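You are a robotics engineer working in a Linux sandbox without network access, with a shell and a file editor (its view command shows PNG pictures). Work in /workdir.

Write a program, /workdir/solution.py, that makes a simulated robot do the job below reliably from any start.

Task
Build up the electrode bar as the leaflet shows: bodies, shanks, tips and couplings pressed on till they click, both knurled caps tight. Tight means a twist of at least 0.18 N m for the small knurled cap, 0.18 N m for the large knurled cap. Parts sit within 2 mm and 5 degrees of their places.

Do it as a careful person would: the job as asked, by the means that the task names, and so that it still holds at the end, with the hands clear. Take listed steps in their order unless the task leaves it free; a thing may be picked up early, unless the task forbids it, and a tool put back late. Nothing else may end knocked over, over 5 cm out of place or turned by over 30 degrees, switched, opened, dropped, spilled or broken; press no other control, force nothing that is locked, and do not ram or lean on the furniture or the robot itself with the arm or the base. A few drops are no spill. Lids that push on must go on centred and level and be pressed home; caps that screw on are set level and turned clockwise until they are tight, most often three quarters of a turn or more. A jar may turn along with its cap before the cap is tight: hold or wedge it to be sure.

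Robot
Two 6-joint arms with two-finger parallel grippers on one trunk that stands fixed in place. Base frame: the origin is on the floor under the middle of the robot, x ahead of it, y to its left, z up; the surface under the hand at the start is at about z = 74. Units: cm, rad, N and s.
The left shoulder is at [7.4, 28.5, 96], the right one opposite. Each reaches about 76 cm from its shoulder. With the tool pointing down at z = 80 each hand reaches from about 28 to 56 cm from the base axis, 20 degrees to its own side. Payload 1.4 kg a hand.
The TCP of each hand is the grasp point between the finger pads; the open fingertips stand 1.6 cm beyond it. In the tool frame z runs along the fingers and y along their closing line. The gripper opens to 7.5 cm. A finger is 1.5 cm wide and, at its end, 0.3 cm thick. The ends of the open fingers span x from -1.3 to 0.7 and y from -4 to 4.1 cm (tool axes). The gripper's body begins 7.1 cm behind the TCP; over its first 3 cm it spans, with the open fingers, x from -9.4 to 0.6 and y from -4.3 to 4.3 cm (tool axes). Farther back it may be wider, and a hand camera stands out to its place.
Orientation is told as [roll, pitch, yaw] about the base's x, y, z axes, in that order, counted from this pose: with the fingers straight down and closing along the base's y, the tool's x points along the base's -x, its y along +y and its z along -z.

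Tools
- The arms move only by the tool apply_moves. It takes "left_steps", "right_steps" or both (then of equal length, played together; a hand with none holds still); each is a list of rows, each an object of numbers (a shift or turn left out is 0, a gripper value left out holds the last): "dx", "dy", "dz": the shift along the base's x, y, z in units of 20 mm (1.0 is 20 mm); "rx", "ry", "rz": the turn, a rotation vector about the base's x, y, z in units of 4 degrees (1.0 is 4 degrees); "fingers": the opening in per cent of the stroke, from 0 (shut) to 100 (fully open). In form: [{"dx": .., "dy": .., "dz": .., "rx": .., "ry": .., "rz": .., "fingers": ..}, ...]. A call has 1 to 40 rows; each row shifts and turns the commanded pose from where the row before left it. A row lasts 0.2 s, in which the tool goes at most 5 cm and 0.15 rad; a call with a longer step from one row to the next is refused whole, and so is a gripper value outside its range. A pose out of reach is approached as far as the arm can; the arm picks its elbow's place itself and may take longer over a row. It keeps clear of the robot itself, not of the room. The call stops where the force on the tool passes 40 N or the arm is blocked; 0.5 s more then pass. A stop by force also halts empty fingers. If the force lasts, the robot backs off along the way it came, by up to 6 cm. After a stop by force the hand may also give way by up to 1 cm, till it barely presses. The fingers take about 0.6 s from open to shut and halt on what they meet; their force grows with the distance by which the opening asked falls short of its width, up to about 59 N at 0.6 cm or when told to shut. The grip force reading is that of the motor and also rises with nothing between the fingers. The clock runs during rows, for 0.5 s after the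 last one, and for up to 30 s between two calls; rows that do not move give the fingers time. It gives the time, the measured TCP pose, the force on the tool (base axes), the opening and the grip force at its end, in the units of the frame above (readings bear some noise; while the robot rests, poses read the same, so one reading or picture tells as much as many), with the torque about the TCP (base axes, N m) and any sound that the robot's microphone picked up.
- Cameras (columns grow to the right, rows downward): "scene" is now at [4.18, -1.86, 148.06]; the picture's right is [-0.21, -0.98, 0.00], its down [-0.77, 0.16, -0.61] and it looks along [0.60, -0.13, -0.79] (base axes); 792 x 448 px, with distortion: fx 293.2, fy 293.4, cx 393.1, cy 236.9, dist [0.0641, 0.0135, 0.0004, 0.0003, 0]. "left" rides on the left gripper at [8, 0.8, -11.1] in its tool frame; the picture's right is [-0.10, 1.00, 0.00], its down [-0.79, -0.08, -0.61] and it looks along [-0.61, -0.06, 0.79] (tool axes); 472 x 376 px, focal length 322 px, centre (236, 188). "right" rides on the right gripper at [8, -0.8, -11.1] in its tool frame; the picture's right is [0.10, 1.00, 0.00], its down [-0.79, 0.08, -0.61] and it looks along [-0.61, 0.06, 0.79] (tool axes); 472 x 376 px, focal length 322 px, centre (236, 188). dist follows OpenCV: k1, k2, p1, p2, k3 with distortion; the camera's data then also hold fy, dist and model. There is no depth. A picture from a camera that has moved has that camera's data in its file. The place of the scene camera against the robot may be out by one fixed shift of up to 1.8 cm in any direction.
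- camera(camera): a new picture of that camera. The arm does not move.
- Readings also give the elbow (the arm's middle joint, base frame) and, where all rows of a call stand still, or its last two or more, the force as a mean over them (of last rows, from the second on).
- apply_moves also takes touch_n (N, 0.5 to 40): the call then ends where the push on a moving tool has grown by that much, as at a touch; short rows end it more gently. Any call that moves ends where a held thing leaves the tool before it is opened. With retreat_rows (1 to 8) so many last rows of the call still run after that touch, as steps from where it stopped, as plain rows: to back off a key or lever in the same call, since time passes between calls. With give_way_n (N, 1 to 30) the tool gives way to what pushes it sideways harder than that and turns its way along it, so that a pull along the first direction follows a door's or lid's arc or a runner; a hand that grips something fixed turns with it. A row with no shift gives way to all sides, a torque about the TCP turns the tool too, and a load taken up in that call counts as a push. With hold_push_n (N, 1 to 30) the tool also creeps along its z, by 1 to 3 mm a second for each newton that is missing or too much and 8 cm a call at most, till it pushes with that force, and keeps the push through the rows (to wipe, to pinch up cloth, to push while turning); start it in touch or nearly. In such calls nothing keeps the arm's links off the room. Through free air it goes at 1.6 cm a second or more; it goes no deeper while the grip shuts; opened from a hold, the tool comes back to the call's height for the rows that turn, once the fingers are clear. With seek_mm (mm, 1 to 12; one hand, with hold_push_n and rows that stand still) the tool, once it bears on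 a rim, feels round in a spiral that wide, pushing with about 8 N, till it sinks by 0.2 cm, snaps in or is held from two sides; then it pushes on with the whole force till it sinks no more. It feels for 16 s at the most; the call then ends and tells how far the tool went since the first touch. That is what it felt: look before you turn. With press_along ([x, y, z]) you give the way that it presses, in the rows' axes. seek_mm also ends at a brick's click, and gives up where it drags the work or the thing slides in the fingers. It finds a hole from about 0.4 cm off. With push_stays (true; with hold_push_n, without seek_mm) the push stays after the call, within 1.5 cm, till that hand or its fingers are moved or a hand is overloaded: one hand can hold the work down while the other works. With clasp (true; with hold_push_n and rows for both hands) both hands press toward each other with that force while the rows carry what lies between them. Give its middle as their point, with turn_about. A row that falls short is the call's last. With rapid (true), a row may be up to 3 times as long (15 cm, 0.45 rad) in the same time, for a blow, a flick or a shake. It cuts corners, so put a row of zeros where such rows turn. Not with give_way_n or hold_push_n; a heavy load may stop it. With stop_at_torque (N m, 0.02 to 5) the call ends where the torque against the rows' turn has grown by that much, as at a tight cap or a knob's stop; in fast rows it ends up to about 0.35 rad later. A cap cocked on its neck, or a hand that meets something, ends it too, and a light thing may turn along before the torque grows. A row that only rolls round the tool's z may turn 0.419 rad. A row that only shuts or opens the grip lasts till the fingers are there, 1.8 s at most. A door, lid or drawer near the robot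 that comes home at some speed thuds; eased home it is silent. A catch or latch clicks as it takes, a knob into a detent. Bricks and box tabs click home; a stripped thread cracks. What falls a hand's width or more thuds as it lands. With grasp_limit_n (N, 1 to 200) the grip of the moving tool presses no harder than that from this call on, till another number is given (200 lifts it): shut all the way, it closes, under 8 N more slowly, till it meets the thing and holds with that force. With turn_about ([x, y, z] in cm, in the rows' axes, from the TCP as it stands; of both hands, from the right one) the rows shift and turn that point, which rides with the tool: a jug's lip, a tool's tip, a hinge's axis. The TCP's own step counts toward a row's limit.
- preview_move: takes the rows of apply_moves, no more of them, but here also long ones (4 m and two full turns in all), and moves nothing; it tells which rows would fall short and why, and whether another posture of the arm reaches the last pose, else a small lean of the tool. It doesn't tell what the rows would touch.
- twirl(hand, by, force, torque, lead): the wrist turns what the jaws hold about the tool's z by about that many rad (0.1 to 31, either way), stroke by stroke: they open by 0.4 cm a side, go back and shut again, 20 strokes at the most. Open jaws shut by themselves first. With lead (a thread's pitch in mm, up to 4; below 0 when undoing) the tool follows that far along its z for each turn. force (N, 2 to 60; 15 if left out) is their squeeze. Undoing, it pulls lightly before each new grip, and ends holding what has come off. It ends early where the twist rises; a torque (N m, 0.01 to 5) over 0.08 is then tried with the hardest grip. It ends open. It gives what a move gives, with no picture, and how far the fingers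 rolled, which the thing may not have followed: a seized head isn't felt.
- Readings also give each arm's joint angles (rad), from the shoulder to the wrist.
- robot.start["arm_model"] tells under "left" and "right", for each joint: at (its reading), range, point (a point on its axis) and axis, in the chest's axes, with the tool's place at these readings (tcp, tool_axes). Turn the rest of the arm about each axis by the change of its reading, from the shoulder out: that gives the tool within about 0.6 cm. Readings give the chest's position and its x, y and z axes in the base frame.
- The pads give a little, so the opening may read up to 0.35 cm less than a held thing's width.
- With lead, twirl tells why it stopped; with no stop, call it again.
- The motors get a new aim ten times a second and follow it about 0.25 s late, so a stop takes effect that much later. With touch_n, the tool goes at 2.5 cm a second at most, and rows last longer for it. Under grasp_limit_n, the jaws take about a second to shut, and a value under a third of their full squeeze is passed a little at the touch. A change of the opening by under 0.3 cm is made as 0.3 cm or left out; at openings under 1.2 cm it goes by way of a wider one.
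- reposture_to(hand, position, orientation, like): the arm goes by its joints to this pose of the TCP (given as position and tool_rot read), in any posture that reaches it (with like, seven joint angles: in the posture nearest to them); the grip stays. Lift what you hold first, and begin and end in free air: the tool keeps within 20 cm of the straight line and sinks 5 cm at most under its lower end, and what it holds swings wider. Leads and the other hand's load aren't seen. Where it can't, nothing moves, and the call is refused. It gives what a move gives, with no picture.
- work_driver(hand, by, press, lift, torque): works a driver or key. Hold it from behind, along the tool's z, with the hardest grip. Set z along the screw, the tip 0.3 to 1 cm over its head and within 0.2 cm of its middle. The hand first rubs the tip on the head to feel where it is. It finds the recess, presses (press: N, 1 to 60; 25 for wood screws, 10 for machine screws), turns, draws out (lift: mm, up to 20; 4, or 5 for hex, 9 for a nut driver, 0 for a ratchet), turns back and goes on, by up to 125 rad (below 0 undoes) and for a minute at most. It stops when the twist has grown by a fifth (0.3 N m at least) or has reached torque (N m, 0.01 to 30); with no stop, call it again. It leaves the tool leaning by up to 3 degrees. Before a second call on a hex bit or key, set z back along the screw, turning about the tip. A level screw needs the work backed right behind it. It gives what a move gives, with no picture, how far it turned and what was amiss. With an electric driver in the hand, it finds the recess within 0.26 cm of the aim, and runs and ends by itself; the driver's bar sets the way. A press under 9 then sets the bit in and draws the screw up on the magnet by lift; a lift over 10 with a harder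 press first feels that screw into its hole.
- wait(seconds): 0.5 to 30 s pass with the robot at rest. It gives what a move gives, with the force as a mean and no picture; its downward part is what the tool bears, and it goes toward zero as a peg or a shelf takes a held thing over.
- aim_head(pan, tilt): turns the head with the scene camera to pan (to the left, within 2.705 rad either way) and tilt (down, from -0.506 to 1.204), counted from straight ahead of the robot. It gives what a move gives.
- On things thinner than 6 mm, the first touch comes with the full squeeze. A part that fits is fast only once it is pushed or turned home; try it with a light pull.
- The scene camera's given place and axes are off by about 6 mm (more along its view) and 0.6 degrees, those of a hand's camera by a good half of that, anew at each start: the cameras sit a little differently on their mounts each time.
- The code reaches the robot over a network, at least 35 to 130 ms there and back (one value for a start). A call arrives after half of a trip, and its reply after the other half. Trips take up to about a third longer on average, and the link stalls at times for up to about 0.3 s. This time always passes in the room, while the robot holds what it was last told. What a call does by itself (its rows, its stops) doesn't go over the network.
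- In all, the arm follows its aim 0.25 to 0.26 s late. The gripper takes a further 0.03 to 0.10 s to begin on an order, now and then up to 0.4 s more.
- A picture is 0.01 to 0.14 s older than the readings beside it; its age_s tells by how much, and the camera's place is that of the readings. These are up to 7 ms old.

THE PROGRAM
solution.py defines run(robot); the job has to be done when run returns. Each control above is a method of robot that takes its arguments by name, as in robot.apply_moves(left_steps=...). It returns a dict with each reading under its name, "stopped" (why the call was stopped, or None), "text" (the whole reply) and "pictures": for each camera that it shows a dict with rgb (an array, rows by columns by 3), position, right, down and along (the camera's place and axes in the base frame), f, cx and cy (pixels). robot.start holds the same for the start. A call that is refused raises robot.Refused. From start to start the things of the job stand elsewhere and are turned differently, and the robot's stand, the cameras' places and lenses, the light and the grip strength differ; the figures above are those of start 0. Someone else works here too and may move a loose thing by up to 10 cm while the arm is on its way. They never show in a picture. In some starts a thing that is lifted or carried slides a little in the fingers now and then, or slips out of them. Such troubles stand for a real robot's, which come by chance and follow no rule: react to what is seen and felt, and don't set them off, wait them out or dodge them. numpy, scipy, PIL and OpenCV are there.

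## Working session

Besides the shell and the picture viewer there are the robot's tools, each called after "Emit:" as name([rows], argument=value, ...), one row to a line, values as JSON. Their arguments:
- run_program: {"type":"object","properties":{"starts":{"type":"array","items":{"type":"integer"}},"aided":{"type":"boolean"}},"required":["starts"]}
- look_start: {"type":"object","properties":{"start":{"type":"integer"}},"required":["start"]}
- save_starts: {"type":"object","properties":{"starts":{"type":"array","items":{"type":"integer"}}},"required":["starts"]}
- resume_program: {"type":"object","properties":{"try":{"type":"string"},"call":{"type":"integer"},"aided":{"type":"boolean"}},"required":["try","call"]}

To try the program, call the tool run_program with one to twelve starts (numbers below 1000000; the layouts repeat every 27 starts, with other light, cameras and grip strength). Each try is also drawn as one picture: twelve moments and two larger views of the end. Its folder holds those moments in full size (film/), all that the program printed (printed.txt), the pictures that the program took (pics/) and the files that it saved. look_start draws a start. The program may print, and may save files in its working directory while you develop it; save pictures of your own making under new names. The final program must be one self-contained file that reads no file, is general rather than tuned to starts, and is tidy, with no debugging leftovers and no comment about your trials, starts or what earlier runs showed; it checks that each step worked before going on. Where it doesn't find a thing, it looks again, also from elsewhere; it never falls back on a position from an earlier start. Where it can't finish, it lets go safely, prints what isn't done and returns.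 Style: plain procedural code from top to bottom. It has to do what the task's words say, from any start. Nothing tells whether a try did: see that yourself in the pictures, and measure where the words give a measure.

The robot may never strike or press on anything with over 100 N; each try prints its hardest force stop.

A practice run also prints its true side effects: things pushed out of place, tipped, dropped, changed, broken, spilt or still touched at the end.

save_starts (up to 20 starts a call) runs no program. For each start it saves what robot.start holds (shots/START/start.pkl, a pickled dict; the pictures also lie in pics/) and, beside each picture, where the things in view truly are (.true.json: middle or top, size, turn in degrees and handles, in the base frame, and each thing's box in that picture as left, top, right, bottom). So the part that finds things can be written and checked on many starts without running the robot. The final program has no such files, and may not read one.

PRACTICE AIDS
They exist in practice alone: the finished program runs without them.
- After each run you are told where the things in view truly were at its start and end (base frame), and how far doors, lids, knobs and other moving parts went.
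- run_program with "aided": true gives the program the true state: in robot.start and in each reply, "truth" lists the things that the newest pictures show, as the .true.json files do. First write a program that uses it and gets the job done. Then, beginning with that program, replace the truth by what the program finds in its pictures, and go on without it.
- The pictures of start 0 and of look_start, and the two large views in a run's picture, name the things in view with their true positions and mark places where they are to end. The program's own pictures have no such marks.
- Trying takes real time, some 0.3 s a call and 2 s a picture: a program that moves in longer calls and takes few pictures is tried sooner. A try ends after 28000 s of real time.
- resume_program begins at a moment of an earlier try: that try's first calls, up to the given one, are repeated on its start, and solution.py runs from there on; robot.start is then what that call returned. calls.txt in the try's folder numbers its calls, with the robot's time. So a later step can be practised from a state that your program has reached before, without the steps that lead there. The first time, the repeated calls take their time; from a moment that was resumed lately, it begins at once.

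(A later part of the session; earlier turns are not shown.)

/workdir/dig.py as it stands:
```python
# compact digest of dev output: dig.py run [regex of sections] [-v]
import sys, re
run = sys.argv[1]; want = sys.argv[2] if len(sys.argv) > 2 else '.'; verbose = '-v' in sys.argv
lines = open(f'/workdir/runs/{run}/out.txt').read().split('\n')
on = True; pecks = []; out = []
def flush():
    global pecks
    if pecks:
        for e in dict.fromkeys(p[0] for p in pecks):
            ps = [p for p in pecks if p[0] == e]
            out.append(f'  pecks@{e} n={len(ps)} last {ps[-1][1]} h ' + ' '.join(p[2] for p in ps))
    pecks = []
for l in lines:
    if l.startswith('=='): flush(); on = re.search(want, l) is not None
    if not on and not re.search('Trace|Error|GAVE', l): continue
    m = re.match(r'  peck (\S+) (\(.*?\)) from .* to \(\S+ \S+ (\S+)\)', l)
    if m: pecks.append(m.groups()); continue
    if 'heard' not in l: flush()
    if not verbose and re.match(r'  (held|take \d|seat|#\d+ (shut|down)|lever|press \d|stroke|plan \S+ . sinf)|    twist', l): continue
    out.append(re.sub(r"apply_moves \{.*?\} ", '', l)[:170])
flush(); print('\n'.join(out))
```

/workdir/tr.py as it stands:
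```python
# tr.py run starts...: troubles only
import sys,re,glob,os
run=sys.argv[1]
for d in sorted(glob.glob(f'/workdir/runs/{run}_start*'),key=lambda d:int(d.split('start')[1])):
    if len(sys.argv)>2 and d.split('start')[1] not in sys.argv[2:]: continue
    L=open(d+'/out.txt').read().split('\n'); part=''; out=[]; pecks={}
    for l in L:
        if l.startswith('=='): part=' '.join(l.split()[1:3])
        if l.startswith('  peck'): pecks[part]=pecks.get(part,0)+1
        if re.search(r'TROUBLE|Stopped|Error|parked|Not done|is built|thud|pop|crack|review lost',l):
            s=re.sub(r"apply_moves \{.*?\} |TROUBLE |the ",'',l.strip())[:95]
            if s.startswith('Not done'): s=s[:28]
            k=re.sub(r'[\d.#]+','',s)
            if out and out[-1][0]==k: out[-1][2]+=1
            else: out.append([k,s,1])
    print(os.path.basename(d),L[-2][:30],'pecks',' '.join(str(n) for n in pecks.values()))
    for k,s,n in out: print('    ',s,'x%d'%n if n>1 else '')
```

Emit:
run_program(starts=[0,2,4,6,7,9,12,13,14,15,16,17], aided=true)

```text
start 0: the program ran to its end; ended at 1695 s after 1118 calls; force stops 1, the hardest at 40 N; side effects: none; picture: runs/033_start0/film.png
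truly, at the start (base frame, cm): long water tube middle [37.7, 14.8, 78.5], turned -85.0 degrees; short water tube middle [43.7, 15.3, 77.5], turned -85.0 degrees; small insulating bush middle [61.5, -5.6, 75.4], turned 77.0 degrees; small ceramic pin middle [39.1, -44.7, 76.1], turned -174.0 degrees; large insulating bush middle [32.2, -34.3, 75.4], turned 87.0 degrees; large ceramic pin middle [55.6, -10.3, 76.1], turned -76.0 degrees; long copper shank middle [52.4, -0.3, 75.9], turned -21.0 degrees; domed welding tip middle [61.6, -12.0, 75.1], turned -58.0 degrees; short copper shank middle [33.1, -7.4, 75.1], turned -151.0 degrees; domed welding tip middle [34.0, 2.7, 75.1], turned 167.0 degrees; small electrode body middle [48.9, -31.8, 75.3], turned -104.0 degrees; small knurled cap middle [58.8, -25.6, 75.4], turned 68.0 degrees; large electrode body middle [34.1, -19.4, 75.7], turned 45.0 degrees; large knurled cap middle [36.6, -29.0, 75.4], turned -97.0 degrees; blue water coupling middle [40.9, 28.0, 75.0], turned -164.0 degrees; red water coupling middle [57.6, -17.3, 75.0], turned 178.0 degrees
truly, at the end (base frame, cm): long copper shank middle [48.0, -1.8, 80.4], turned 133.0 degrees; domed welding tip middle [48.0, -1.8, 84.4], turned -76.0 degrees; short copper shank middle [48.0, -20.2, 79.4], turned 74.0 degrees; domed welding tip middle [48.0, -20.2, 82.4], turned 90.0 degrees; small electrode body middle [48.0, -7.8, 78.8], turned -14.0 degrees; small knurled cap middle [48.0, -7.8, 81.7], turned 52.0 degrees; large electrode body middle [48.0, -14.2, 78.8], turned -114.0 degrees; large knurled cap middle [48.0, -14.2, 81.7], turned -73.0 degrees; blue water coupling middle [48.0, 2.8, 79.2], turned 117.0 degrees; red water coupling middle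 [47.9, -24.8, 79.2], turned -143.0 degrees; white stem holder middle [54.0, -39.0, 75.3], turned -90.0 degrees

start 2: the program ran to its end; ended at 1114 s after 711 calls; force stops 0; side effects: none; picture: runs/033_start2/film.png
truly, at the start (base frame, cm): long water tube middle [48.1, 16.2, 78.5], turned -92.0 degrees; short water tube middle [54.1, 16.0, 77.5], turned -92.0 degrees; small insulating bush middle [56.8, 3.5, 75.4], turned -40.0 degrees; small ceramic pin middle [39.1, -18.4, 76.1], turned -145.0 degrees; large insulating bush middle [37.7, -4.8, 75.4], turned 48.0 degrees; long copper shank middle [56.7, -4.0, 75.1], turned 29.0 degrees; domed welding tip middle [53.8, 23.3, 75.1], turned -149.0 degrees; short copper shank middle [61.7, -17.3, 75.1], turned 27.0 degrees; domed welding tip middle [39.3, 7.6, 75.1], turned -15.0 degrees; small knurled cap middle [49.6, -53.6, 75.4], turned -73.0 degrees; large electrode body middle [31.0, -25.2, 75.7], turned 18.0 degrees; large knurled cap middle [56.7, -19.5, 75.4], turned -57.0 degrees; blue water coupling middle [38.4, 19.5, 75.0], turned 23.0 degrees; red water coupling middle [50.7, 7.0, 75.0], turned 89.0 degrees; white stem holder middle [54.0, -39.0, 75.3], turned -90.0 degrees; black shank holder middle [54.0, 13.2, 75.4], turned -92.0 degrees
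truly, at the end (base frame, cm): long water tube middle [48.0, -1.8, 79.2], turned 28.0 degrees; short water tube middle [48.0, -20.2, 78.2], turned -91.0 degrees; large ceramic pin middle [48.0, -14.2, 82.5], turned -108.0 degrees; long copper shank middle [61.9, -15.6, 75.1], turned 117.0 degrees; domed welding tip middle [53.8, 23.3, 75.1], turned -149.0 degrees; short copper shank middle [63.0, -19.9, 75.1], turned -64.0 degrees; domed welding tip middle [39.3, 7.6, 75.1], turned -15.0 degrees; small electrode body middle [48.0, -7.8, 78.8], turned -166.0 degrees; small knurled cap middle [48.0, -7.8, 81.7], turned -60.0 degrees; large electrode body middle [48.0, -14.2, 78.8], turned -165.0 degrees; large knurled cap middle [48.0, -14.2, 81.7], turned -96.0 degrees; blue water coupling middle [38.4, 19.5, 75.0], turned 23.0 degrees; red water coupling middle [50.7, 7.0, 75.0], turned 89.0 degrees; white stem holder middle [54.0, -39.0, 75.3], turned -90.0 degrees

start 4: the program ran to its end; ended at 2872 s after 1780 calls; force stops 0; side effects: el water blue on the floor; picture: runs/033_start4/film.png
truly, at the start (base frame, cm): long water tube middle [43.0, 27.6, 78.5], turned -89.0 degrees; small insulating bush middle [38.9, -34.6, 75.4], turned -122.0 degrees; small ceramic pin middle [69.5, -22.9, 76.1], turned 94.0 degrees; large insulating bush middle [63.0, -16.5, 75.4], turned -33.0 degrees; large ceramic pin middle [38.0, -27.2, 76.1], turned -10.0 degrees; long copper shank middle [36.6, 24.7, 75.1], turned 28.0 degrees; domed welding tip middle [32.7, 25.6, 75.1], turned 13.0 degrees; short copper shank middle [55.3, 9.8, 75.1], turned -98.0 degrees; domed welding tip middle [36.9, -3.0, 75.1], turned 135.0 degrees; small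 electrode body middle [45.9, -40.5, 75.3], turned -56.0 degrees; small knurled cap middle [58.7, 4.9, 75.4], turned 150.0 degrees; large electrode body middle [64.6, -34.5, 75.7], turned -54.0 degrees; large knurled cap middle [38.3, -14.6, 75.4], turned -143.0 degrees; blue water coupling middle [32.3, 10.3, 75.0], turned -125.0 degrees; red water coupling middle [52.4, 8.3, 75.8], turned -35.0 degrees; black shank holder middle [49.0, 24.9, 75.4], turned -89.0 degrees
truly, at the end (base frame, cm): long copper shank middle [48.0, 8.2, 80.4], turned 107.0 degrees; domed welding tip middle [48.0, 8.2, 84.3], turned -128.0 degrees; short copper shank middle [48.0, -10.2, 79.4], turned -163.0 degrees; domed welding tip middle [48.0, -10.2, 82.4], turned -173.0 degrees; small electrode body middle [48.0, 2.2, 78.8], turned 5.0 degrees; small knurled cap middle [48.0, 2.2, 81.7], turned 53.0 degrees; large electrode body middle [48.0, -4.2, 78.8], turned 143.0 degrees; large knurled cap middle [48.0, -4.2, 81.7], turned 63.0 degrees; black shank holder middle [49.0, 24.9, 75.4], turned -89.0 degrees

start 6: the program ran to its end; ended at 1651 s after 1054 calls; force stops 0; side effects: none; picture: runs/033_start6/film.png
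truly, at the start (base frame, cm): long water tube middle [43.1, 19.1, 78.5], turned -93.0 degrees; small insulating bush middle [37.0, -30.9, 75.4], turned -128.0 degrees; small ceramic pin middle [52.1, -16.3, 76.9], turned -106.0 degrees; large insulating bush middle [35.1, -1.1, 75.4], turned -165.0 degrees; large ceramic pin middle [42.8, -38.4, 76.1], turned 180.0 degrees; long copper shank middle [37.7, -7.7, 75.1], turned 171.0 degrees; domed welding tip middle [58.3, 6.1, 75.1], turned -120.0 degrees; short copper shank middle [49.1, 27.9, 75.1], turned 104.0 degrees; domed welding tip middle [30.2, -0.5, 75.1], turned -133.0 degrees; small electrode body middle [62.0, -49.4, 75.3], turned 142.0 degrees; small knurled cap middle [43.3, -29.5, 75.4], turned -80.0 degrees; large electrode body middle [36.5, -22.6, 75.7], turned -112.0 degrees; large knurled cap middle [38.0, -36.0, 75.4], turned 36.0 degrees; blue water coupling middle [35.4, 21.7, 75.0], turned 178.0 degrees; red water coupling middle [56.9, -6.6, 75.0], turned -135.0 degrees; black shank holder middle [48.9, 15.9, 75.4], turned -93.0 degrees
truly, at the end (base frame, cm): large ceramic pin middle [48.0, -14.2, 82.5], turned -123.0 degrees; long copper shank middle [48.0, -1.8, 80.4], turned 142.0 degrees; domed welding tip middle [48.0, -1.8, 84.4], turned -124.0 degrees; short copper shank middle [48.0, -20.2, 79.4], turned -100.0 degrees; domed welding tip middle [48.0, -20.2, 82.3], turned -147.0 degrees; small electrode body middle [48.0, -7.8, 78.8], turned 180.0 degrees; small knurled cap middle [48.0, -7.8, 81.7], turned 119.0 degrees; large electrode body middle [48.0, -14.2, 78.8], turned -159.0 degrees; large knurled cap middle [48.0, -14.2, 81.7], turned -167.0 degrees; blue water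 coupling middle [48.0, 2.8, 79.2], turned -175.0 degrees; red water coupling middle [48.0, -24.9, 79.2], turned -173.0 degrees; white stem holder middle [54.0, -39.0, 75.3], turned -90.0 degrees

start 7: the program ran to its end; ended at 1517 s after 968 calls; force stops 2, the hardest at 40 N; side effects: none; picture: runs/033_start7/film.png
truly, at the start (base frame, cm): small insulating bush middle [58.4, -17.8, 75.4], turned 75.0 degrees; small ceramic pin middle [54.3, -30.4, 77.1], turned 95.0 degrees; large insulating bush middle [47.2, -26.6, 75.4], turned 92.0 degrees; large ceramic pin middle [64.8, 7.5, 76.1], turned -39.0 degrees; long copper shank middle [42.9, 41.1, 75.1], turned 103.0 degrees; domed welding tip middle [46.9, 30.4, 75.1], turned 24.0 degrees; short copper shank middle [74.2, 35.9, 75.1], turned -1.0 degrees; domed welding tip middle [37.7, 9.2, 75.1], turned -7.0 degrees; small electrode body middle [53.5, -22.4, 75.3], turned 1.0 degrees; small knurled cap middle [39.8, 14.3, 75.4], turned 36.0 degrees; large electrode body middle [59.0, 6.6, 75.7], turned -77.0 degrees; large knurled cap middle [39.6, 1.4, 75.4], turned -134.0 degrees; blue water coupling middle [39.2, 25.6, 75.0], turned -140.0 degrees; red water coupling middle [45.8, 17.4, 75.0], turned -118.0 degrees; white stem holder middle [60.2, -28.1, 75.3], turned -72.0 degrees; black shank holder middle [61.2, 36.0, 75.4], turned -102.0 degrees
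truly, at the end (base frame, cm): short water tube middle [53.0, -5.2, 78.2], turned -104.0 degrees; long copper shank middle [53.0, 13.2, 80.4], turned 87.0 degrees; domed welding tip middle [46.9, 30.4, 75.1], turned 24.0 degrees; short copper shank middle [77.3, 35.8, 75.1], turned 179.0 degrees; domed welding tip middle [37.7, 9.2, 75.1], turned -7.0 degrees; small electrode body middle [53.0, 7.2, 78.8], turned 150.0 degrees; small knurled cap middle [53.0, 7.2, 81.7], turned -15.0 degrees; large electrode body middle [53.0, 0.8, 78.8], turned 16.0 degrees; large knurled cap middle [53.0, 0.8, 81.7], turned 162.0 degrees; blue water coupling middle [39.2, 25.6, 75.0], turned -140.0 degrees; red water coupling middle [45.8, 17.4, 75.0], turned -118.0 degrees

start 9: the program ran to its end; ended at 1601 s after 986 calls; force stops 0; side effects: none; picture: runs/033_start9/film.png
truly, at the start (base frame, cm): long water tube middle [53.7, 38.7, 78.5], turned -98.0 degrees; small insulating bush middle [61.9, 13.3, 75.4], turned -124.0 degrees; small ceramic pin middle [37.0, 11.9, 76.1], turned -131.0 degrees; large insulating bush middle [75.5, -18.8, 75.4], turned -5.0 degrees; large ceramic pin middle [63.2, -32.8, 76.1], turned -127.0 degrees; long copper shank middle [43.3, 14.4, 75.1], turned -97.0 degrees; domed welding tip middle [67.0, 18.9, 75.1], turned -113.0 degrees; short copper shank middle [67.8, 1.8, 75.1], turned 17.0 degrees; domed welding tip middle [43.2, 5.8, 75.1], turned -158.0 degrees; small electrode body middle [40.1, -29.5, 75.3], turned -112.0 degrees; small knurled cap middle [62.5, -8.6, 75.4], turned 103.0 degrees; large electrode body middle [44.2, -21.9, 75.7], turned 65.0 degrees; large knurled cap middle [42.2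, -10.1, 75.4], turned -169.0 degrees; blue water coupling middle [40.9, 33.3, 75.0], turned -12.0 degrees; red water coupling middle [61.9, 6.9, 75.0], turned 103.0 degrees; black shank holder middle [59.2, 35.0, 75.4], turned -98.0 degrees
truly, at the end (base frame, cm): short water tube middle [53.0, -5.2, 78.2], turned -130.0 degrees; large ceramic pin middle [53.0, 0.8, 82.5], turned -177.0 degrees; long copper shank middle [53.0, 13.2, 80.4], turned 167.0 degrees; domed welding tip middle [67.0, 18.9, 75.1], turned -113.0 degrees; short copper shank middle [73.0, 1.4, 75.1], turned 113.0 degrees; domed welding tip middle [43.2, 5.8, 75.1], turned -158.0 degrees; small electrode body middle [53.0, 7.2, 78.8], turned 111.0 degrees; small knurled cap middle [53.0, 7.2, 81.7], turned 156.0 degrees; large electrode body middle [53.0, 0.8, 78.8], turned 180.0 degrees; large knurled cap middle [53.0, 0.8, 81.7], turned 114.0 degrees; blue water coupling middle [40.9, 33.3, 75.0], turned -12.0 degrees; red water coupling middle [61.9, 6.9, 75.0], turned 103.0 degrees

start 12: the program ran to its end; ended at 1731 s after 1088 calls; force stops 3, the hardest at 42 N; side effects: none; picture: runs/033_start12/film.png
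truly, at the start (base frame, cm): long water tube middle [47.9, 25.6, 78.5], turned -128.0 degrees; short water tube middle [52.7, 21.9, 77.5], turned -128.0 degrees; small insulating bush middle [33.6, -5.3, 75.4], turned 1.0 degrees; small ceramic pin middle [61.6, -17.0, 76.1], turned 63.0 degrees; large insulating bush middle [57.2, 6.5, 75.4], turned -163.0 degrees; large ceramic pin middle [56.7, -16.8, 76.1], turned 77.0 degrees; long copper shank middle [34.3, 24.2, 75.1], turned -95.0 degrees; domed welding tip middle [49.2, 35.9, 75.1], turned -170.0 degrees; short copper shank middle [65.5, 26.0, 75.1], turned -87.0 degrees; domed welding tip middle [35.9, 4.1, 75.1], turned -96.0 degrees; small electrode body middle [39.0, -24.0, 75.3], turned 12.0 degrees; small knurled cap middle [33.5, -17.8, 75.4], turned -146.0 degrees; large electrode body middle [31.8, -26.4, 75.7], turned 42.0 degrees; large knurled cap middle [57.3, -7.4, 75.4], turned -114.0 degrees; blue water coupling middle [41.9, -0.8, 75.1], turned -140.0 degrees; red water coupling middle [37.7, -9.4, 75.0], turned -21.0 degrees
truly, at the end (base frame, cm): large ceramic pin middle [48.0, -9.3, 82.5], turned -72.0 degrees; long copper shank middle [48.0, 3.2, 80.4], turned 156.0 degrees; domed welding tip middle [48.0, 3.2, 84.3], turned 79.0 degrees; short copper shank middle [48.0, -15.2, 79.4], turned -157.0 degrees; domed welding tip middle [48.0, -15.2, 82.4], turned -55.0 degrees; small electrode body middle [48.0, -2.8, 78.8], turned -168.0 degrees; small knurled cap middle [48.0, -2.8, 81.7], turned 147.0 degrees; large electrode body middle [48.0, -9.2, 78.8], turned -166.0 degrees; large knurled cap middle [48.0, -9.2, 81.7], turned -160.0 degrees; blue water coupling middle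 [48.0, 7.8, 79.2], turned 144.0 degrees; red water coupling middle [48.0, -19.9, 79.2], turned -113.0 degrees; white stem holder middle [54.0, -34.0, 75.3], turned -90.0 degrees

start 13: the program ran to its end; ended at 1802 s after 1155 calls; force stops 1, the hardest at 40 N; side effects: none; picture: runs/033_start13/film.png
truly, at the start (base frame, cm): long water tube middle [45.0, 29.8, 78.5], turned -90.0 degrees; short water tube middle [51.0, 29.8, 77.5], turned -90.0 degrees; small insulating bush middle [46.6, 17.7, 75.4], turned -102.0 degrees; small ceramic pin middle [57.5, -10.0, 76.1], turned 170.0 degrees; large insulating bush middle [32.6, 10.2, 75.4], turned -113.0 degrees; large ceramic pin middle [38.5, -31.3, 76.1], turned 152.0 degrees; long copper shank middle [31.3, 20.3, 75.1], turned -93.0 degrees; domed welding tip middle [39.1, -4.9, 75.1], turned 124.0 degrees; short copper shank middle [39.1, 13.8, 75.1], turned 35.0 degrees; domed welding tip middle [62.8, 17.5, 75.1], turned 35.0 degrees; small electrode body middle [62.1, -8.8, 75.3], turned -10.0 degrees; small knurled cap middle [60.8, -2.2, 75.4], turned -66.0 degrees; large electrode body middle [60.2, -19.4, 75.7], turned -47.0 degrees; large knurled cap middle [37.2, -18.5, 75.4], turned 69.0 degrees; blue water coupling middle [47.8, 34.9, 75.0], turned -180.0 degrees; red water coupling middle [39.6, 5.0, 75.0], turned -21.0 degrees
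truly, at the end (base frame, cm): small ceramic pin middle [48.0, 2.2, 82.5], turned 49.0 degrees; long copper shank middle [48.0, 8.2, 80.4], turned 151.0 degrees; domed welding tip middle [48.0, -10.2, 82.4], turned 104.0 degrees; short copper shank middle [48.0, -10.2, 79.4], turned -89.0 degrees; domed welding tip middle [48.0, 8.2, 84.3], turned 5.0 degrees; small electrode body middle [48.0, 2.2, 78.8], turned 151.0 degrees; small knurled cap middle [48.0, 2.2, 81.7], turned -146.0 degrees; large electrode body middle [48.0, -4.2, 78.8], turned 162.0 degrees; large knurled cap middle [48.0, -4.2, 81.7], turned 66.0 degrees; blue water coupling middle [48.0, 12.8, 79.2], turned 114.0 degrees; red water coupling middle [48.0, -14.8, 79.2], turned -86.0 degrees; black shank holder middle [51.0, 27.0, 75.4], turned -90.0 degrees

start 14: the program ran to its end; ended at 2080 s after 1278 calls; force stops 0; side effects: none; picture: runs/033_start14/film.png
truly, at the start (base frame, cm): long water tube middle [50.0, 19.8, 78.5], turned -90.0 degrees; short water tube middle [56.0, 19.8, 77.5], turned -90.0 degrees; small insulating bush middle [50.3, -31.6, 75.4], turned 37.0 degrees; small ceramic pin middle [49.8, -17.7, 76.9], turned -77.0 degrees; large insulating bush middle [54.4, 8.9, 75.4], turned -119.0 degrees; large ceramic pin middle [42.2, -32.3, 76.1], turned 36.0 degrees; long copper shank middle [64.2, 28.2, 75.1], turned -48.0 degrees; domed welding tip middle [41.9, -3.0, 75.1], turned -156.0 degrees; short copper shank middle [44.8, 12.7, 75.1], turned 88.0 degrees; domed welding tip middle [40.0, 12.9, 75.1], turned -74.0 degrees; small electrode body middle [48.8, -39.8, 75.3], turned 164.0 degrees; small knurled cap middle [37.5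, -39.3, 75.4], turned 32.0 degrees; large electrode body middle [65.2, -12.5, 75.7], turned -159.0 degrees; large knurled cap middle [41.6, -15.6, 75.4], turned -171.0 degrees; blue water coupling middle [47.1, -7.3, 75.1], turned -127.0 degrees; red water coupling middle [61.4, 5.2, 75.0], turned 63.0 degrees
truly, at the end (base frame, cm): long copper shank middle [53.0, -1.8, 80.4], turned 127.0 degrees; domed welding tip middle [53.0, -20.2, 82.3], turned -112.0 degrees; short copper shank middle [53.0, -20.2, 79.4], turned -84.0 degrees; domed welding tip middle [53.0, -1.8, 84.4], turned -130.0 degrees; small electrode body middle [53.0, -7.8, 78.8], turned 96.0 degrees; small knurled cap middle [53.0, -7.8, 81.7], turned -73.0 degrees; large electrode body middle [53.0, -14.2, 78.8], turned -165.0 degrees; large knurled cap middle [53.0, -14.2, 81.7], turned -23.0 degrees; blue water coupling middle [53.0, 2.8, 79.2], turned 140.0 degrees; red water coupling middle [53.0, -24.8, 79.2], turned -162.0 degrees

start 15: the program ran to its end; ended at 1156 s after 784 calls; force stops 0; side effects: none; picture: runs/033_start15/film.png
truly, at the start (base frame, cm): long water tube middle [50.6, 27.9, 78.5], turned -90.0 degrees; short water tube middle [56.6, 27.9, 77.5], turned -90.0 degrees; small insulating bush middle [44.2, -2.2, 75.4], turned -28.0 degrees; small ceramic pin middle [60.4, -13.8, 76.1], turned -108.0 degrees; large insulating bush middle [43.0, -37.1, 75.4], turned -163.0 degrees; large ceramic pin middle [67.1, -5.1, 76.1], turned 26.0 degrees; long copper shank middle [61.8, 6.7, 75.1], turned -22.0 degrees; domed welding tip middle [48.7, 35.4, 75.1], turned -162.0 degrees; short copper shank middle [66.5, 15.8, 75.1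], turned -29.0 degrees; small electrode body middle [42.3, -18.4, 75.3], turned -64.0 degrees; small knurled cap middle [40.6, -8.6, 75.4], turned -94.0 degrees; large knurled cap middle [70.1, -28.5, 75.4], turned -3.0 degrees; blue water coupling middle [39.3, 24.6, 75.0], turned -134.0 degrees; red water coupling middle [35.6, 10.0, 75.0], turned 16.0 degrees; black shank holder middle [56.6, 25.1, 75.4], turned -90.0 degrees; white stem holder middle [59.0, -29.0, 75.3], turned -90.0 degrees
truly, at the end (base frame, cm): long water tube middle [50.6, 27.9, 78.5], turned -90.0 degrees; short water tube middle [56.6, 27.9, 77.5], turned -90.0 degrees; small ceramic pin middle [53.0, 2.2, 82.5], turned -143.0 degrees; large insulating bush middle [53.0, -4.2, 80.6], turned -151.0 degrees; large ceramic pin middle [53.0, -4.2, 82.5], turned -30.0 degrees; long copper shank middle [61.8, 6.7, 75.1], turned -22.0 degrees; domed welding tip middle [48.7, 35.4, 75.1], turned -162.0 degrees; short copper shank middle [66.5, 15.8, 75.1], turned -29.0 degrees; domed welding tip middle [54.7, 35.5, 75.1], turned 42.0 degrees; small electrode body middle [53.0, 2.2, 78.8], turned 90.0 degrees; small knurled cap middle [53.0, 2.2, 81.7], turned -104.0 degrees; large electrode body middle [53.0, -4.2, 78.8], turned 179.0 degrees; large knurled cap middle [70.1, -28.5, 75.4], turned -3.0 degrees; blue water coupling middle [39.3, 24.6, 75.0], turned -134.0 degrees; red water coupling middle [35.6, 10.0, 75.0], turned 16.0 degrees

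start 16: the program ran to its end; ended at 1527 s after 933 calls; force stops 0; side effects: none; picture: runs/033_start16/film.png
truly, at the start (base frame, cm): long water tube middle [45.8, 9.4, 78.5], turned -89.0 degrees; short water tube middle [51.8, 9.5, 77.5], turned -89.0 degrees; small insulating bush middle [37.0, -43.2, 75.4], turned 126.0 degrees; small ceramic pin middle [40.3, -46.1, 76.1], turned 165.0 degrees; large insulating bush middle [30.7, -11.7, 75.4], turned 159.0 degrees; large ceramic pin middle [58.5, -33.2, 76.1], turned 131.0 degrees; long copper shank middle [59.3, -10.6, 75.1], turned 133.0 degrees; domed welding tip middle [35.5, 2.7, 75.1], turned 135.0 degrees; short copper shank middle [48.5, -2.2, 75.1], turned 10.0 degrees; domed welding tip middle [57.4, -22.2, 75.1], turned -16.0 degrees; small electrode body middle [42.6, -41.3, 75.3], turned 35.0 degrees; small knurled cap middle [35.9, -9.7, 75.4], turned 76.0 degrees; large electrode body middle [35.8, -26.5, 75.7], turned 100.0 degrees; large knurled cap middle [43.9, -65.8, 75.4], turned 140.0 degrees; blue water coupling middle [66.5, 3.8, 75.0], turned -174.0 degrees; red water coupling middle [55.5, 16.4, 75.0], turned -121.0 degrees
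truly, at the end (base frame, cm): large ceramic pin middle [48.0, -24.2, 82.5], turned -30.0 degrees; long copper shank middle [48.0, -11.8, 80.4], turned 132.0 degrees; domed welding tip middle [48.0, -30.2, 82.3], turned 138.0 degrees; short copper shank middle [48.0, -30.2, 79.4], turned -120.0 degrees; domed welding tip middle [48.0, -11.8, 84.4], turned 176.0 degrees; small electrode body middle [48.0, -17.8, 78.8], turned -163.0 degrees; small knurled cap middle [48.0, -17.8, 81.7], turned 95.0 degrees; large electrode body middle [48.0, -24.2, 78.8], turned -143.0 degrees; large knurled cap middle [48.0, -24.2, 81.7], turned -7.0 degrees; blue water coupling middle [48.0, -7.2, 79.2], turned 151.0 degrees; red water coupling middle [48.0, -34.8, 79.2], turned -152.0 degrees; white stem holder middle [54.0, -49.0, 75.3], turned -90.0 degrees

start 17: the program ran to its end; ended at 2544 s after 1750 calls; force stops 0; side effects: none; picture: runs/033_start17/film.png
truly, at the start (base frame, cm): long water tube middle [48.4, 27.9, 78.5], turned -91.0 degrees; short water tube middle [54.4, 27.8, 77.5], turned -91.0 degrees; small insulating bush middle [56.2, 3.7, 75.4], turned 105.0 degrees; small ceramic pin middle [36.7, -19.3, 76.1], turned 176.0 degrees; large insulating bush middle [31.9, -22.5, 75.4], turned 119.0 degrees; large ceramic pin middle [35.0, -32.8, 76.1], turned -125.0 degrees; long copper shank middle [55.9, -6.8, 75.1], turned -35.0 degrees; domed welding tip middle [60.9, -4.9, 75.1], turned -72.0 degrees; short copper shank middle [39.5, -5.2, 75.1], turned -160.0 degrees; domed welding tip middle [59.8, -15.5, 75.1], turned 163.0 degrees; small electrode body middle [36.1, -6.1, 75.3], turned -50.0 degrees; small knurled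 cap middle [34.4, -14.5, 75.4], turned -172.0 degrees; large electrode body middle [40.2, -34.6, 75.7], turned -91.0 degrees; large knurled cap middle [45.7, -19.3, 75.4], turned 117.0 degrees; blue water coupling middle [31.8, 18.2, 75.0], turned 90.0 degrees; red water coupling middle [61.3, 9.4, 75.0], turned -147.0 degrees
truly, at the end (base frame, cm): long water tube middle [48.4, 27.9, 78.5], turned -91.0 degrees; short water tube middle [54.4, 27.8, 77.5], turned -91.0 degrees; small insulating bush middle [48.0, 2.2, 80.6], turned 155.0 degrees; small ceramic pin middle [36.7, -19.3, 76.1], turned 176.0 degrees; large insulating bush middle [31.9, -22.5, 75.4], turned 119.0 degrees; large ceramic pin middle [35.0, -32.8, 76.1], turned -125.0 degrees; long copper shank middle [55.9, -6.8, 75.1], turned -35.0 degrees; domed welding tip middle [60.9, -4.9, 75.1], turned -72.0 degrees; short copper shank middle [39.5, -5.2, 75.1], turned -160.0 degrees; domed welding tip middle [59.8, -15.5, 75.1], turned 163.0 degrees; small electrode body middle [48.0, 2.2, 78.8], turned 113.0 degrees; small knurled cap middle [34.4, -14.5, 75.4], turned -172.0 degrees; large electrode body middle [48.0, -4.2, 78.8], turned -102.0 degrees; large knurled cap middle [45.7, -19.3, 75.4], turned 117.0 degrees; blue water coupling middle [31.8, 18.2, 75.0], turned 90.0 degrees; red water coupling middle [61.3, 9.4, 75.0], turned -147.0 degrees
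```

```bash
cd /workdir; python3 tr.py 033
```

```text
033_start0 real 1425 cpu 66 pecks 8 3 1 1 2 1 2 2 3 2 2 2 2 4 2 2
     review lost short shank T[-2.50 6.66 -0.03 t90/90] #788 
     stopped in row 8 (right hand): held thing left tool; commanded pose is now measured one 803 
     The electrode bar is built. 
033_start2 real 998 cpu 52 pecks 4 2 3 1 1 1 2 2 2 2
     there is no way to bring long shank to its place 690 x9
     Stopped: there is no way to bring long shank to its place 
     !! #708 t=1108.4 ['heard: thud'] 
     Not done: long shank, short  
033_start4 real 2085 cpu 75 pecks 3 1 4 2 1 7 2 2 2 32 2 4 3 2
     fingers didn't close on small body 131 
     !! #132 t=228.8 ['heard: thud'] 
     short tube doesn't go in 979 
     review lost blue coupling T[-54.88 -56.31 73.98 t90/90] #1001 
     !! #1178 t=1982.8 ['heard: pop', 'stopped in row 6 (left hand): arm was blocked; commanded pose 
     first tip didn't click 1182 
     blue coupling is nowhere to be seen 1307 x9
     Stopped: blue coupling is nowhere to be seen 
     Not done: blue coupling, red 
033_start6 real 1361 cpu 68 pecks 3 4 1 7 2 1 2 2 2 2 3 3 2 2 2 2
     !! #845 t=1329.3 ['heard: pop'] 
     The electrode bar is built. 
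033_start7 real 1256 cpu 51 pecks 4 1 2 1 4 1 2 2 2 4 5
     small body didn't click 132 
     large body isn't between fingers 186 
     review lost large body T[-6.22 0.63 -0.03 t90/90] #190 
     stopped in row 17 (left hand): arm was blocked; commanded pose is now measured one 954 
     stopped in row 6 (left hand): force on tool passed its limit at 40 N (readings are from after s 
     short shank isn't between fingers 958 
     there is no way to bring short shank to its place 966 x6
     Stopped: there is no way to bring short shank to its place 
     Not done: short shank, first 
033_start9 real 1254 cpu 52 pecks 5 1 1 10 1 4 2 2 2 2 3
     stopped in row 5 (left hand): held thing left tool; commanded pose is now measured one 823 
     stopped in row 3 (right hand): held thing left tool; commanded pose is now measured one 838 
     stopped in row 1 (left hand): held thing left tool; commanded pose is now measured one 857 x2
     fingers didn't close on short shank 875 x2
     stopped in row 1 (left hand): held thing left tool; commanded pose is now measured one 958 
     short shank isn't between fingers 962 
     fingers didn't close on short shank 984 
     Stopped: fingers didn't close on short shank 
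     Not done: short shank, first 
033_start12 real 1443 cpu 57 pecks 1 1 1 4 2 5 2 2 2 3 2 2 2 2 2 3
     !! #715 t=1132.4 ['heard: pop', 'stopped in row 8 (left hand): arm was blocked; commanded pose  
     stopped in row 3 (right hand): force on tool passed its limit at 40 N (readings are from after  
     short shank didn't click 800 
     !! #876 t=1391.4 ['heard: pop', 'stopped in row 7 (left hand): force on tool passed its limit a 
     The electrode bar is built. 
033_start13 real 1475 cpu 60 pecks 4 2 1 1 2 1 2 2 18 4 2 6 7 2 3 2
     small body isn't between fingers 101 
     stopped in row 3 (left hand): force on tool passed its limit at 40 N (readings are from after s 
     The electrode bar is built. 
033_start14 real 1638 cpu 89 pecks 1 3 1 2 5 1 2 2 2 4 3 3 2 2 2 2
     review lost small pin T[10.02 63.10 -2.34 t79/0] #293 
     review lost small pin T[-5.66 63.24 -2.34 t101/0] #342 
     fingers didn't close on small pin 361 
     review lost small pin T[14.39 44.48 -2.32 t79/0] #376 x2
     review lost small pin T[-0.25 39.67 -2.33 t101/0] #382 
     review lost small pin T[9.63 -47.99 -2.34 t79/0] #403 
     review lost small pin T[2.90 64.12 -2.34 t101/0] #431 
     review lost small pin T[29.77 -20.24 -2.34 t101/0] #462 
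     !! #1168 t=1911.8 ['heard: pop', 'stopped in row 5 (left hand): arm was blocked (hand on someth 
     blue coupling didn't click 1172 
     The electrode bar is built. 
033_start15 real 967 cpu 52 pecks 5 4 9 4 3 8 2
     fingers didn't close on large body 165 
     large cap isn't between fingers 713 x9
     Stopped: large cap isn't between fingers 
     Not done: large cap, long tu 
033_start16 real 1237 cpu 61 pecks 1 4 2 1 1 1 2 2 2 2 2 3 2 2 3 2
     small body isn't between fingers 68 
     The electrode bar is built. 
033_start17 real 1913 cpu 57 pecks 2 79 59
     large body doesn't go in 369 x2
     small bush doesn't go in 1078 
     small bush isn't down in its place 1338 
     small bush is nowhere to be seen 1399 x7
     Stopped: small bush is nowhere to be seen 
     Not done: small bush, large  
```

```bash
cd /workdir; for s in 0 6 12 13 14 16; do echo "$s: $(grep '  end' runs/033_start$s/out.txt | sed 's/  end //; s/T\[//; s/\]//' | awk 'NF>3{printf "%s%s %s %s|", substr($1,1,1),substr($2,1,3),$5,$6}')"; done; python3 dig.py 033_start17 'large body|small bush' | cut -c1-260 | head -30; python3 dig.py 033_start15 'large cap' -v | head -24
```

```text
0: sbod -0.02 t0/0|lbod -0.02 t0/0|scap 0.40 t0/0|lcap 0.40 t0/0|lsha -0.02 t0/0|ssha -0.02 t0/0|ftip -0.06 t0/1|stip -0.06 t0/2|bcou 0.02 t0/1|rcou 0.02 t0/1|
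6: sbod -0.02 t0/0|lbod -0.02 t0/0|lpin -0.01 t0/0|scap 0.40 t0/0|lcap 0.40 t0/0|lsha -0.02 t0/0|ssha -0.02 t0/0|ftip -0.06 t0/2|stip 0.04 t0/0|bcou 0.02 t0/1|rcou 0.02 t0/2|
12: sbod -0.02 t0/0|lbod -0.02 t0/0|lpin -0.02 t0/0|scap 0.40 t0/0|lcap 0.40 t0/0|lsha -0.02 t0/0|ssha -0.02 t0/0|ftip 0.04 t0/0|stip -0.06 t0/2|bcou 0.02 t0/1|rcou 0.02 t0/1|
13: sbod -0.02 t0/0|lbod -0.02 t0/0|spin -0.02 t0/0|scap 0.40 t0/0|lcap 0.40 t0/0|lsha -0.02 t0/0|ssha -0.02 t0/0|ftip 0.04 t0/0|stip -0.06 t0/2|bcou 0.02 t0/0|rcou 0.02 t0/0|
14: sbod -0.02 t0/0|lbod -0.02 t0/0|scap 0.40 t0/0|lcap 0.40 t0/0|lsha -0.02 t0/0|ssha -0.02 t0/0|ftip -0.06 t0/1|stip 0.04 t0/0|bcou 0.02 t0/1|rcou 0.02 t0/0|
16: sbod -0.02 t0/0|lbod -0.02 t0/0|lpin -0.01 t0/0|scap 0.40 t0/0|lcap 0.40 t0/0|lsha -0.02 t0/0|ssha -0.02 t0/0|ftip -0.06 t0/3|stip 0.04 t0/1|bcou 0.02 t0/0|rcou 0.02 t0/1|
left 4 (-0.27 0.50 -0.30 -5.87 -0.31 0.92) (-2.60 -0.00 0.53) (8.62 0.64 -11.4)
right 4 (-0.27 -0.30 -0.67 3.11 0.93 -3.03) (0.85 1.16 -0.63) (8.20 -0.44 -10.7)
bar (48.1 -1.17 74.0) (0.00 0.00 0.12) lost []
== large body t 218.5
  examine (39.9 -34.3 75.7) fit 0.94 seen 0.99 lead 0.56 T[-0.33 0.31 -0.02 t90/90] #135
  plan 3.2 r s-40 l2.8 c1.1 yaw-78 -> r s-40 l2.8 c2.1 yaw150 
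  pecks@1.6 n=1 last (0.01 -0.05) h 1.56
  pecks@1.6 n=1 last (0.01 -0.05) h 1.46
  pecks@1.6 n=1 last (-0.03 -0.05) h 1.45
  pecks@1.6 n=1 last (-0.07 -0.01) h 1.41
  pecks@1.6 n=1 last (0.01 -0.17) h 1.43
  pecks@1.6 n=1 last (-0.15 0.03) h 1.42
  pecks@1.6 n=1 last (0.05 -0.21) h 1.44
  pecks@1.6 n=1 last (-0.19 0.03) h 1.42
  pecks@1.6 n=1 last (0.09 -0.25) h 1.46
  pecks@1.6 n=1 last (-0.19 -0.13) h 1.42
  pecks@1.6 n=1 last (-0.23 0.15) h 1.40
  pecks@1.6 n=1 last (-0.19 -0.21) h 1.38
  pecks@1.6 n=1 last (-0.31 0.07) h 1.42
  pecks@1.6 n=1 last (0.17 -0.33) h 1.41
  pecks@1.6 n=1 last (-0.35 -0.09) h 1.41
  pecks@1.6 n=1 last (0.17 -0.37) h 1.42
  pecks@1.6 n=1 last (-0.35 0.23) h 1.41
  pecks@1.6 n=1 last (-0.11 -0.37) h 1.43
  pecks@1.6 n=1 last (-0.39 -0.09) h 1.43
  pecks@1.6 n=1 last (0.01 -0.41) h 1.39
  pecks@1.6 n=1 last (-0.47 0.11) h 1.41
  pecks@1.6 n=1 last (-0.23 -0.37) h 1.39
  pecks@1.6 n=1 last (-0.15 0.43) h 1.42
  pecks@1.6 n=1 last (-0.43 -0.25) h 1.41
left 4 (-0.33 0.75 -0.09 -3.70 1.20 1.66) (-1.83 -0.13 0.69) (7.66 0.68 -10.9)
right 4 (-0.47 0.59 -0.27 -2.49 -4.01 1.04) (-0.75 -1.19 0.08) (7.85 -1.01 -11.1)
bar (53.1 -0.76 74.0) (0.00 0.00 1.18) lost []
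== large cap t 988.2
  examine (69.9 -28.6 75.4) fit 0.49 seen 1.00 lead 1.00 T[-0.19 -0.07 -0.03 t0/0] #662
  examine (70.0 -28.4 75.3) fit 0.46 seen 1.00 lead 1.00 T[-0.11 0.06 -0.05 t0/0] #703
  examine (69.6 -28.4 75.4) fit 0.58 seen 0.81 lead 1.00 T[-0.52 0.12 -0.00 t0/0] #709
  plan 1.1 r s40 l2.0 c0.6 yaw6 -> r s40 l2.0 c0.5 yaw61 
  take failed 0.4084507042253521 #713
  TROUBLE the large cap isn't between the fingers 713
  examine (69.6 -28.4 75.4) fit 0.42 seen 1.00 lead 1.00 T[-0.52 0.12 -0.00 t0/0] #716
  resync (-0.08 2.13 -3.26 2.19 -0.36 0.49)
  examine (70.0 -28.6 75.4) fit 0.46 seen 1.00 lead 1.00 T[-0.07 -0.12 -0.00 t0/0] #724
  resync (0.02 1.27 -3.13 2.25 0.15 -0.31)
  examine (70.5 -28.1 75.4) fit 0.83 seen 1.00 lead 1.00 T[0.39 0.37 0.00 t0/0] #732
  plan 2.5 r s55 l2.2 c1.5 yaw-29 -> r s55 l2.2 c1.0 yaw1 
  take failed 0.0851063829787234 #735
  TROUBLE the large cap isn't between the fingers 735
  examine (70.0 -28.7 75.4) fit 0.56 seen 0.65 lead 1.00 T[-0.05 -0.16 -0.00 t0/0] #738
  plan 2.9 r s48 l2.2 c2.1 yaw36 -> r s48 l2.2 c0.8 yaw1 
  take failed 0.4696969696969697 #741
  TROUBLE the large cap isn't between the fingers 741
  examine (70.1 -28.7 75.4) fit 0.55 seen 1.00 lead 1.00 T[-0.02 -0.18 -0.00 t0/0] #744
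  plan 5.3 r s48 l2.2 c4.5 yaw-32 -> r s48 l2.2 c0.8 yaw1 
```

```bash
cd /workdir; sed -i "s/    if 'heard' not in l: flush()/    if l.startswith('  held') and pecks and '-vv' not in sys.argv: continue\n    if 'heard' not in l: flush()/" dig.py; python3 dig.py 033_start17 'body|small bush' -v | cut -c1-250 | head -48
```

```text
left 4 (-0.27 0.50 -0.30 -5.87 -0.31 0.92) (-2.60 -0.00 0.53) (8.62 0.64 -11.4)
right 4 (-0.27 -0.30 -0.67 3.11 0.93 -3.03) (0.85 1.16 -0.63) (8.20 -0.44 -10.7)
bar (48.1 -1.17 74.0) (0.00 0.00 0.12) lost []
== small body t 107.0
  examine (36.2 -5.48 75.3) fit 0.93 seen 0.90 lead 0.52 T[0.08 0.62 -0.02 t90/90] #74
  plan 5.0 l s-90 l2.3 c0.0 yaw-140 -> l s-90 l2.3 c0.0 yaw-90 (36.0 6.00 75.3)
  take 0.53 0.86 (-0.25 -0.81 0.04) T[-0.17 -0.20 0.02 t90/90] #78
  #81 shut 2.56 err (-0.09 0.04 -0.16) 0.1deg gap 2.53
  held 0.86 (-0.07 -0.01 -0.19) 0.3deg T[-0.18 -0.29 0.14 t89/90] #83
  plan 5.5 l sinf l0.0 c0.0 yaw-139 -> l sinf l0.0 c0.6 yaw-90 (36.0 6.00 75.3)
  held 0.88 (0.03 -0.00 -0.05) 0.3deg T[-0.17 -0.13 0.08 t90/91] #86
  #88 down err (-0.07 0.11 0.06) 0.3deg gap 2.53
  examine (36.5 6.14 75.3) fit 0.91 seen 0.98 lead 0.49 T[-0.31 -0.06 -0.02 t90/89] #94
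  plan 2.7 l s-40 l3.3 c1.5 yaw-90 -> l s-40 l3.3 c1.3 yaw80 
  take 0.97 0.82 (0.14 -0.00 -0.06) T[-0.18 -0.06 -0.08 t90/89] #97
  #100 shut 2.56 err (0.04 -0.02 -0.19) 0.4deg gap 2.53
  held 0.72 (-0.07 0.02 -0.00) 0.2deg T[-0.12 -0.14 -0.07 t90/89] #102
  plan 0.5 l sinf l0.0 c0.7 yaw-90 -> l sinf l0.0 c0.5 yaw80 
  seat (-0.05 -0.04 -0.05) (0.07 0.35)
  held 0.97 (0.01 -0.01 0.07) 0.0deg T[0.06 -0.26 0.01 t0/1] #105
  pecks@1.6 n=2 last (-0.01 -0.00) h 1.44 0.55
  in (-0.01 -0.08 0.13) F (-3.20 1.60 1.40)
  left T[0.09 -0.17 -0.12 t0/0]
  #126 shut 2.56 err (-0.25 0.30 -0.22) 1.3deg gap 2.5
  lever 0.7 reach 52.5
  press 10 (0.60 1.40 9.30) (0.00 -0.05 0.00) moved (0.09 -0.06 -0.25)
   !! #128 t=214.0 ['heard: snap']
  press 15 (-4.00 -2.60 11.3) (-0.08 -0.29 -0.02) moved (0.04 -0.04 -0.49)
  left T[0.09 -0.17 -0.02 t0/0]
== large body t 218.5
  examine (39.9 -34.3 75.7) fit 0.94 seen 0.99 lead 0.56 T[-0.33 0.31 -0.02 t90/90] #135
  plan 3.2 r s-40 l2.8 c1.1 yaw-78 -> r s-40 l2.8 c2.1 yaw150 
  take 1.00 0.85 (0.26 0.19 -0.02) T[-0.07 0.50 -0.05 t91/90] #138
  #143 shut 3.34 err (-0.06 -0.01 -0.07) 0.3deg gap 3.3
  held 0.84 (0.10 -0.01 0.06) -0.2deg T[-0.01 0.54 -0.07 t91/90] #145
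  plan 2.2 r sinf l0.0 c1.3 yaw-79 -> r sinf l0.0 c2.2 yaw150 
  seat (0.01 -0.05 -0.04) (0.12 -0.08)
  held 0.97 (-0.11 0.00 0.11) 0.2deg T[0.00 0.92 0.06 t0/0] #148
  pecks@1.6 n=30 last (-0.07 -0.53) h 1.56 1.46 1.45 1.41 1.43 1.42 1.44 1.42 1.46 1.42 1.40 1.38 1.42 1.41 1.41 1.42 1.41 1.43 1.43 1.39 1.41 1.39 1.42 1.41 1.43 1.40 1.42 1.41 1.36 1.38
  TROUBLE the large body doesn't go in 369
  held 1.00 (0.02 0.00 -0.01) -0.3deg T[0.09 0.79 -0.06 t1/2] #371
  plan 1.5 r sinf l0.0 c0.5 yaw-79 -> r sinf l0.0 c1.5 yaw-60 
  seat (-0.14 0.12 -0.08) (0.32 -0.20)
  held 1.00 (-0.03 0.00 -0.00) -0.2deg T[-0.04 0.43 -0.11 t0/1] #375
  pecks@1.6 n=30 last (-0.18 -0.28) h 1.45 1.47 1.49 1.49 1.47 1.47 1.46 1.45 1.42 1.41 1.64 1.43 1.44 1.44 1.47 1.46 1.46 1.43 1.45 1.46 1.45 1.42 1.49 1.44 1.47 1.48 1.43 1.45 1.46 1.47
  TROUBLE the large body doesn't go in 646
  held 1.00 (0.00 0.01 0.02) -0.1deg T[0.09 0.60 -0.18 t10/10] #648
  plan 2.2 r sinf l0.0 c2.1 yaw-80 -> r sinf l0.0 c2.2 yaw-90 
```

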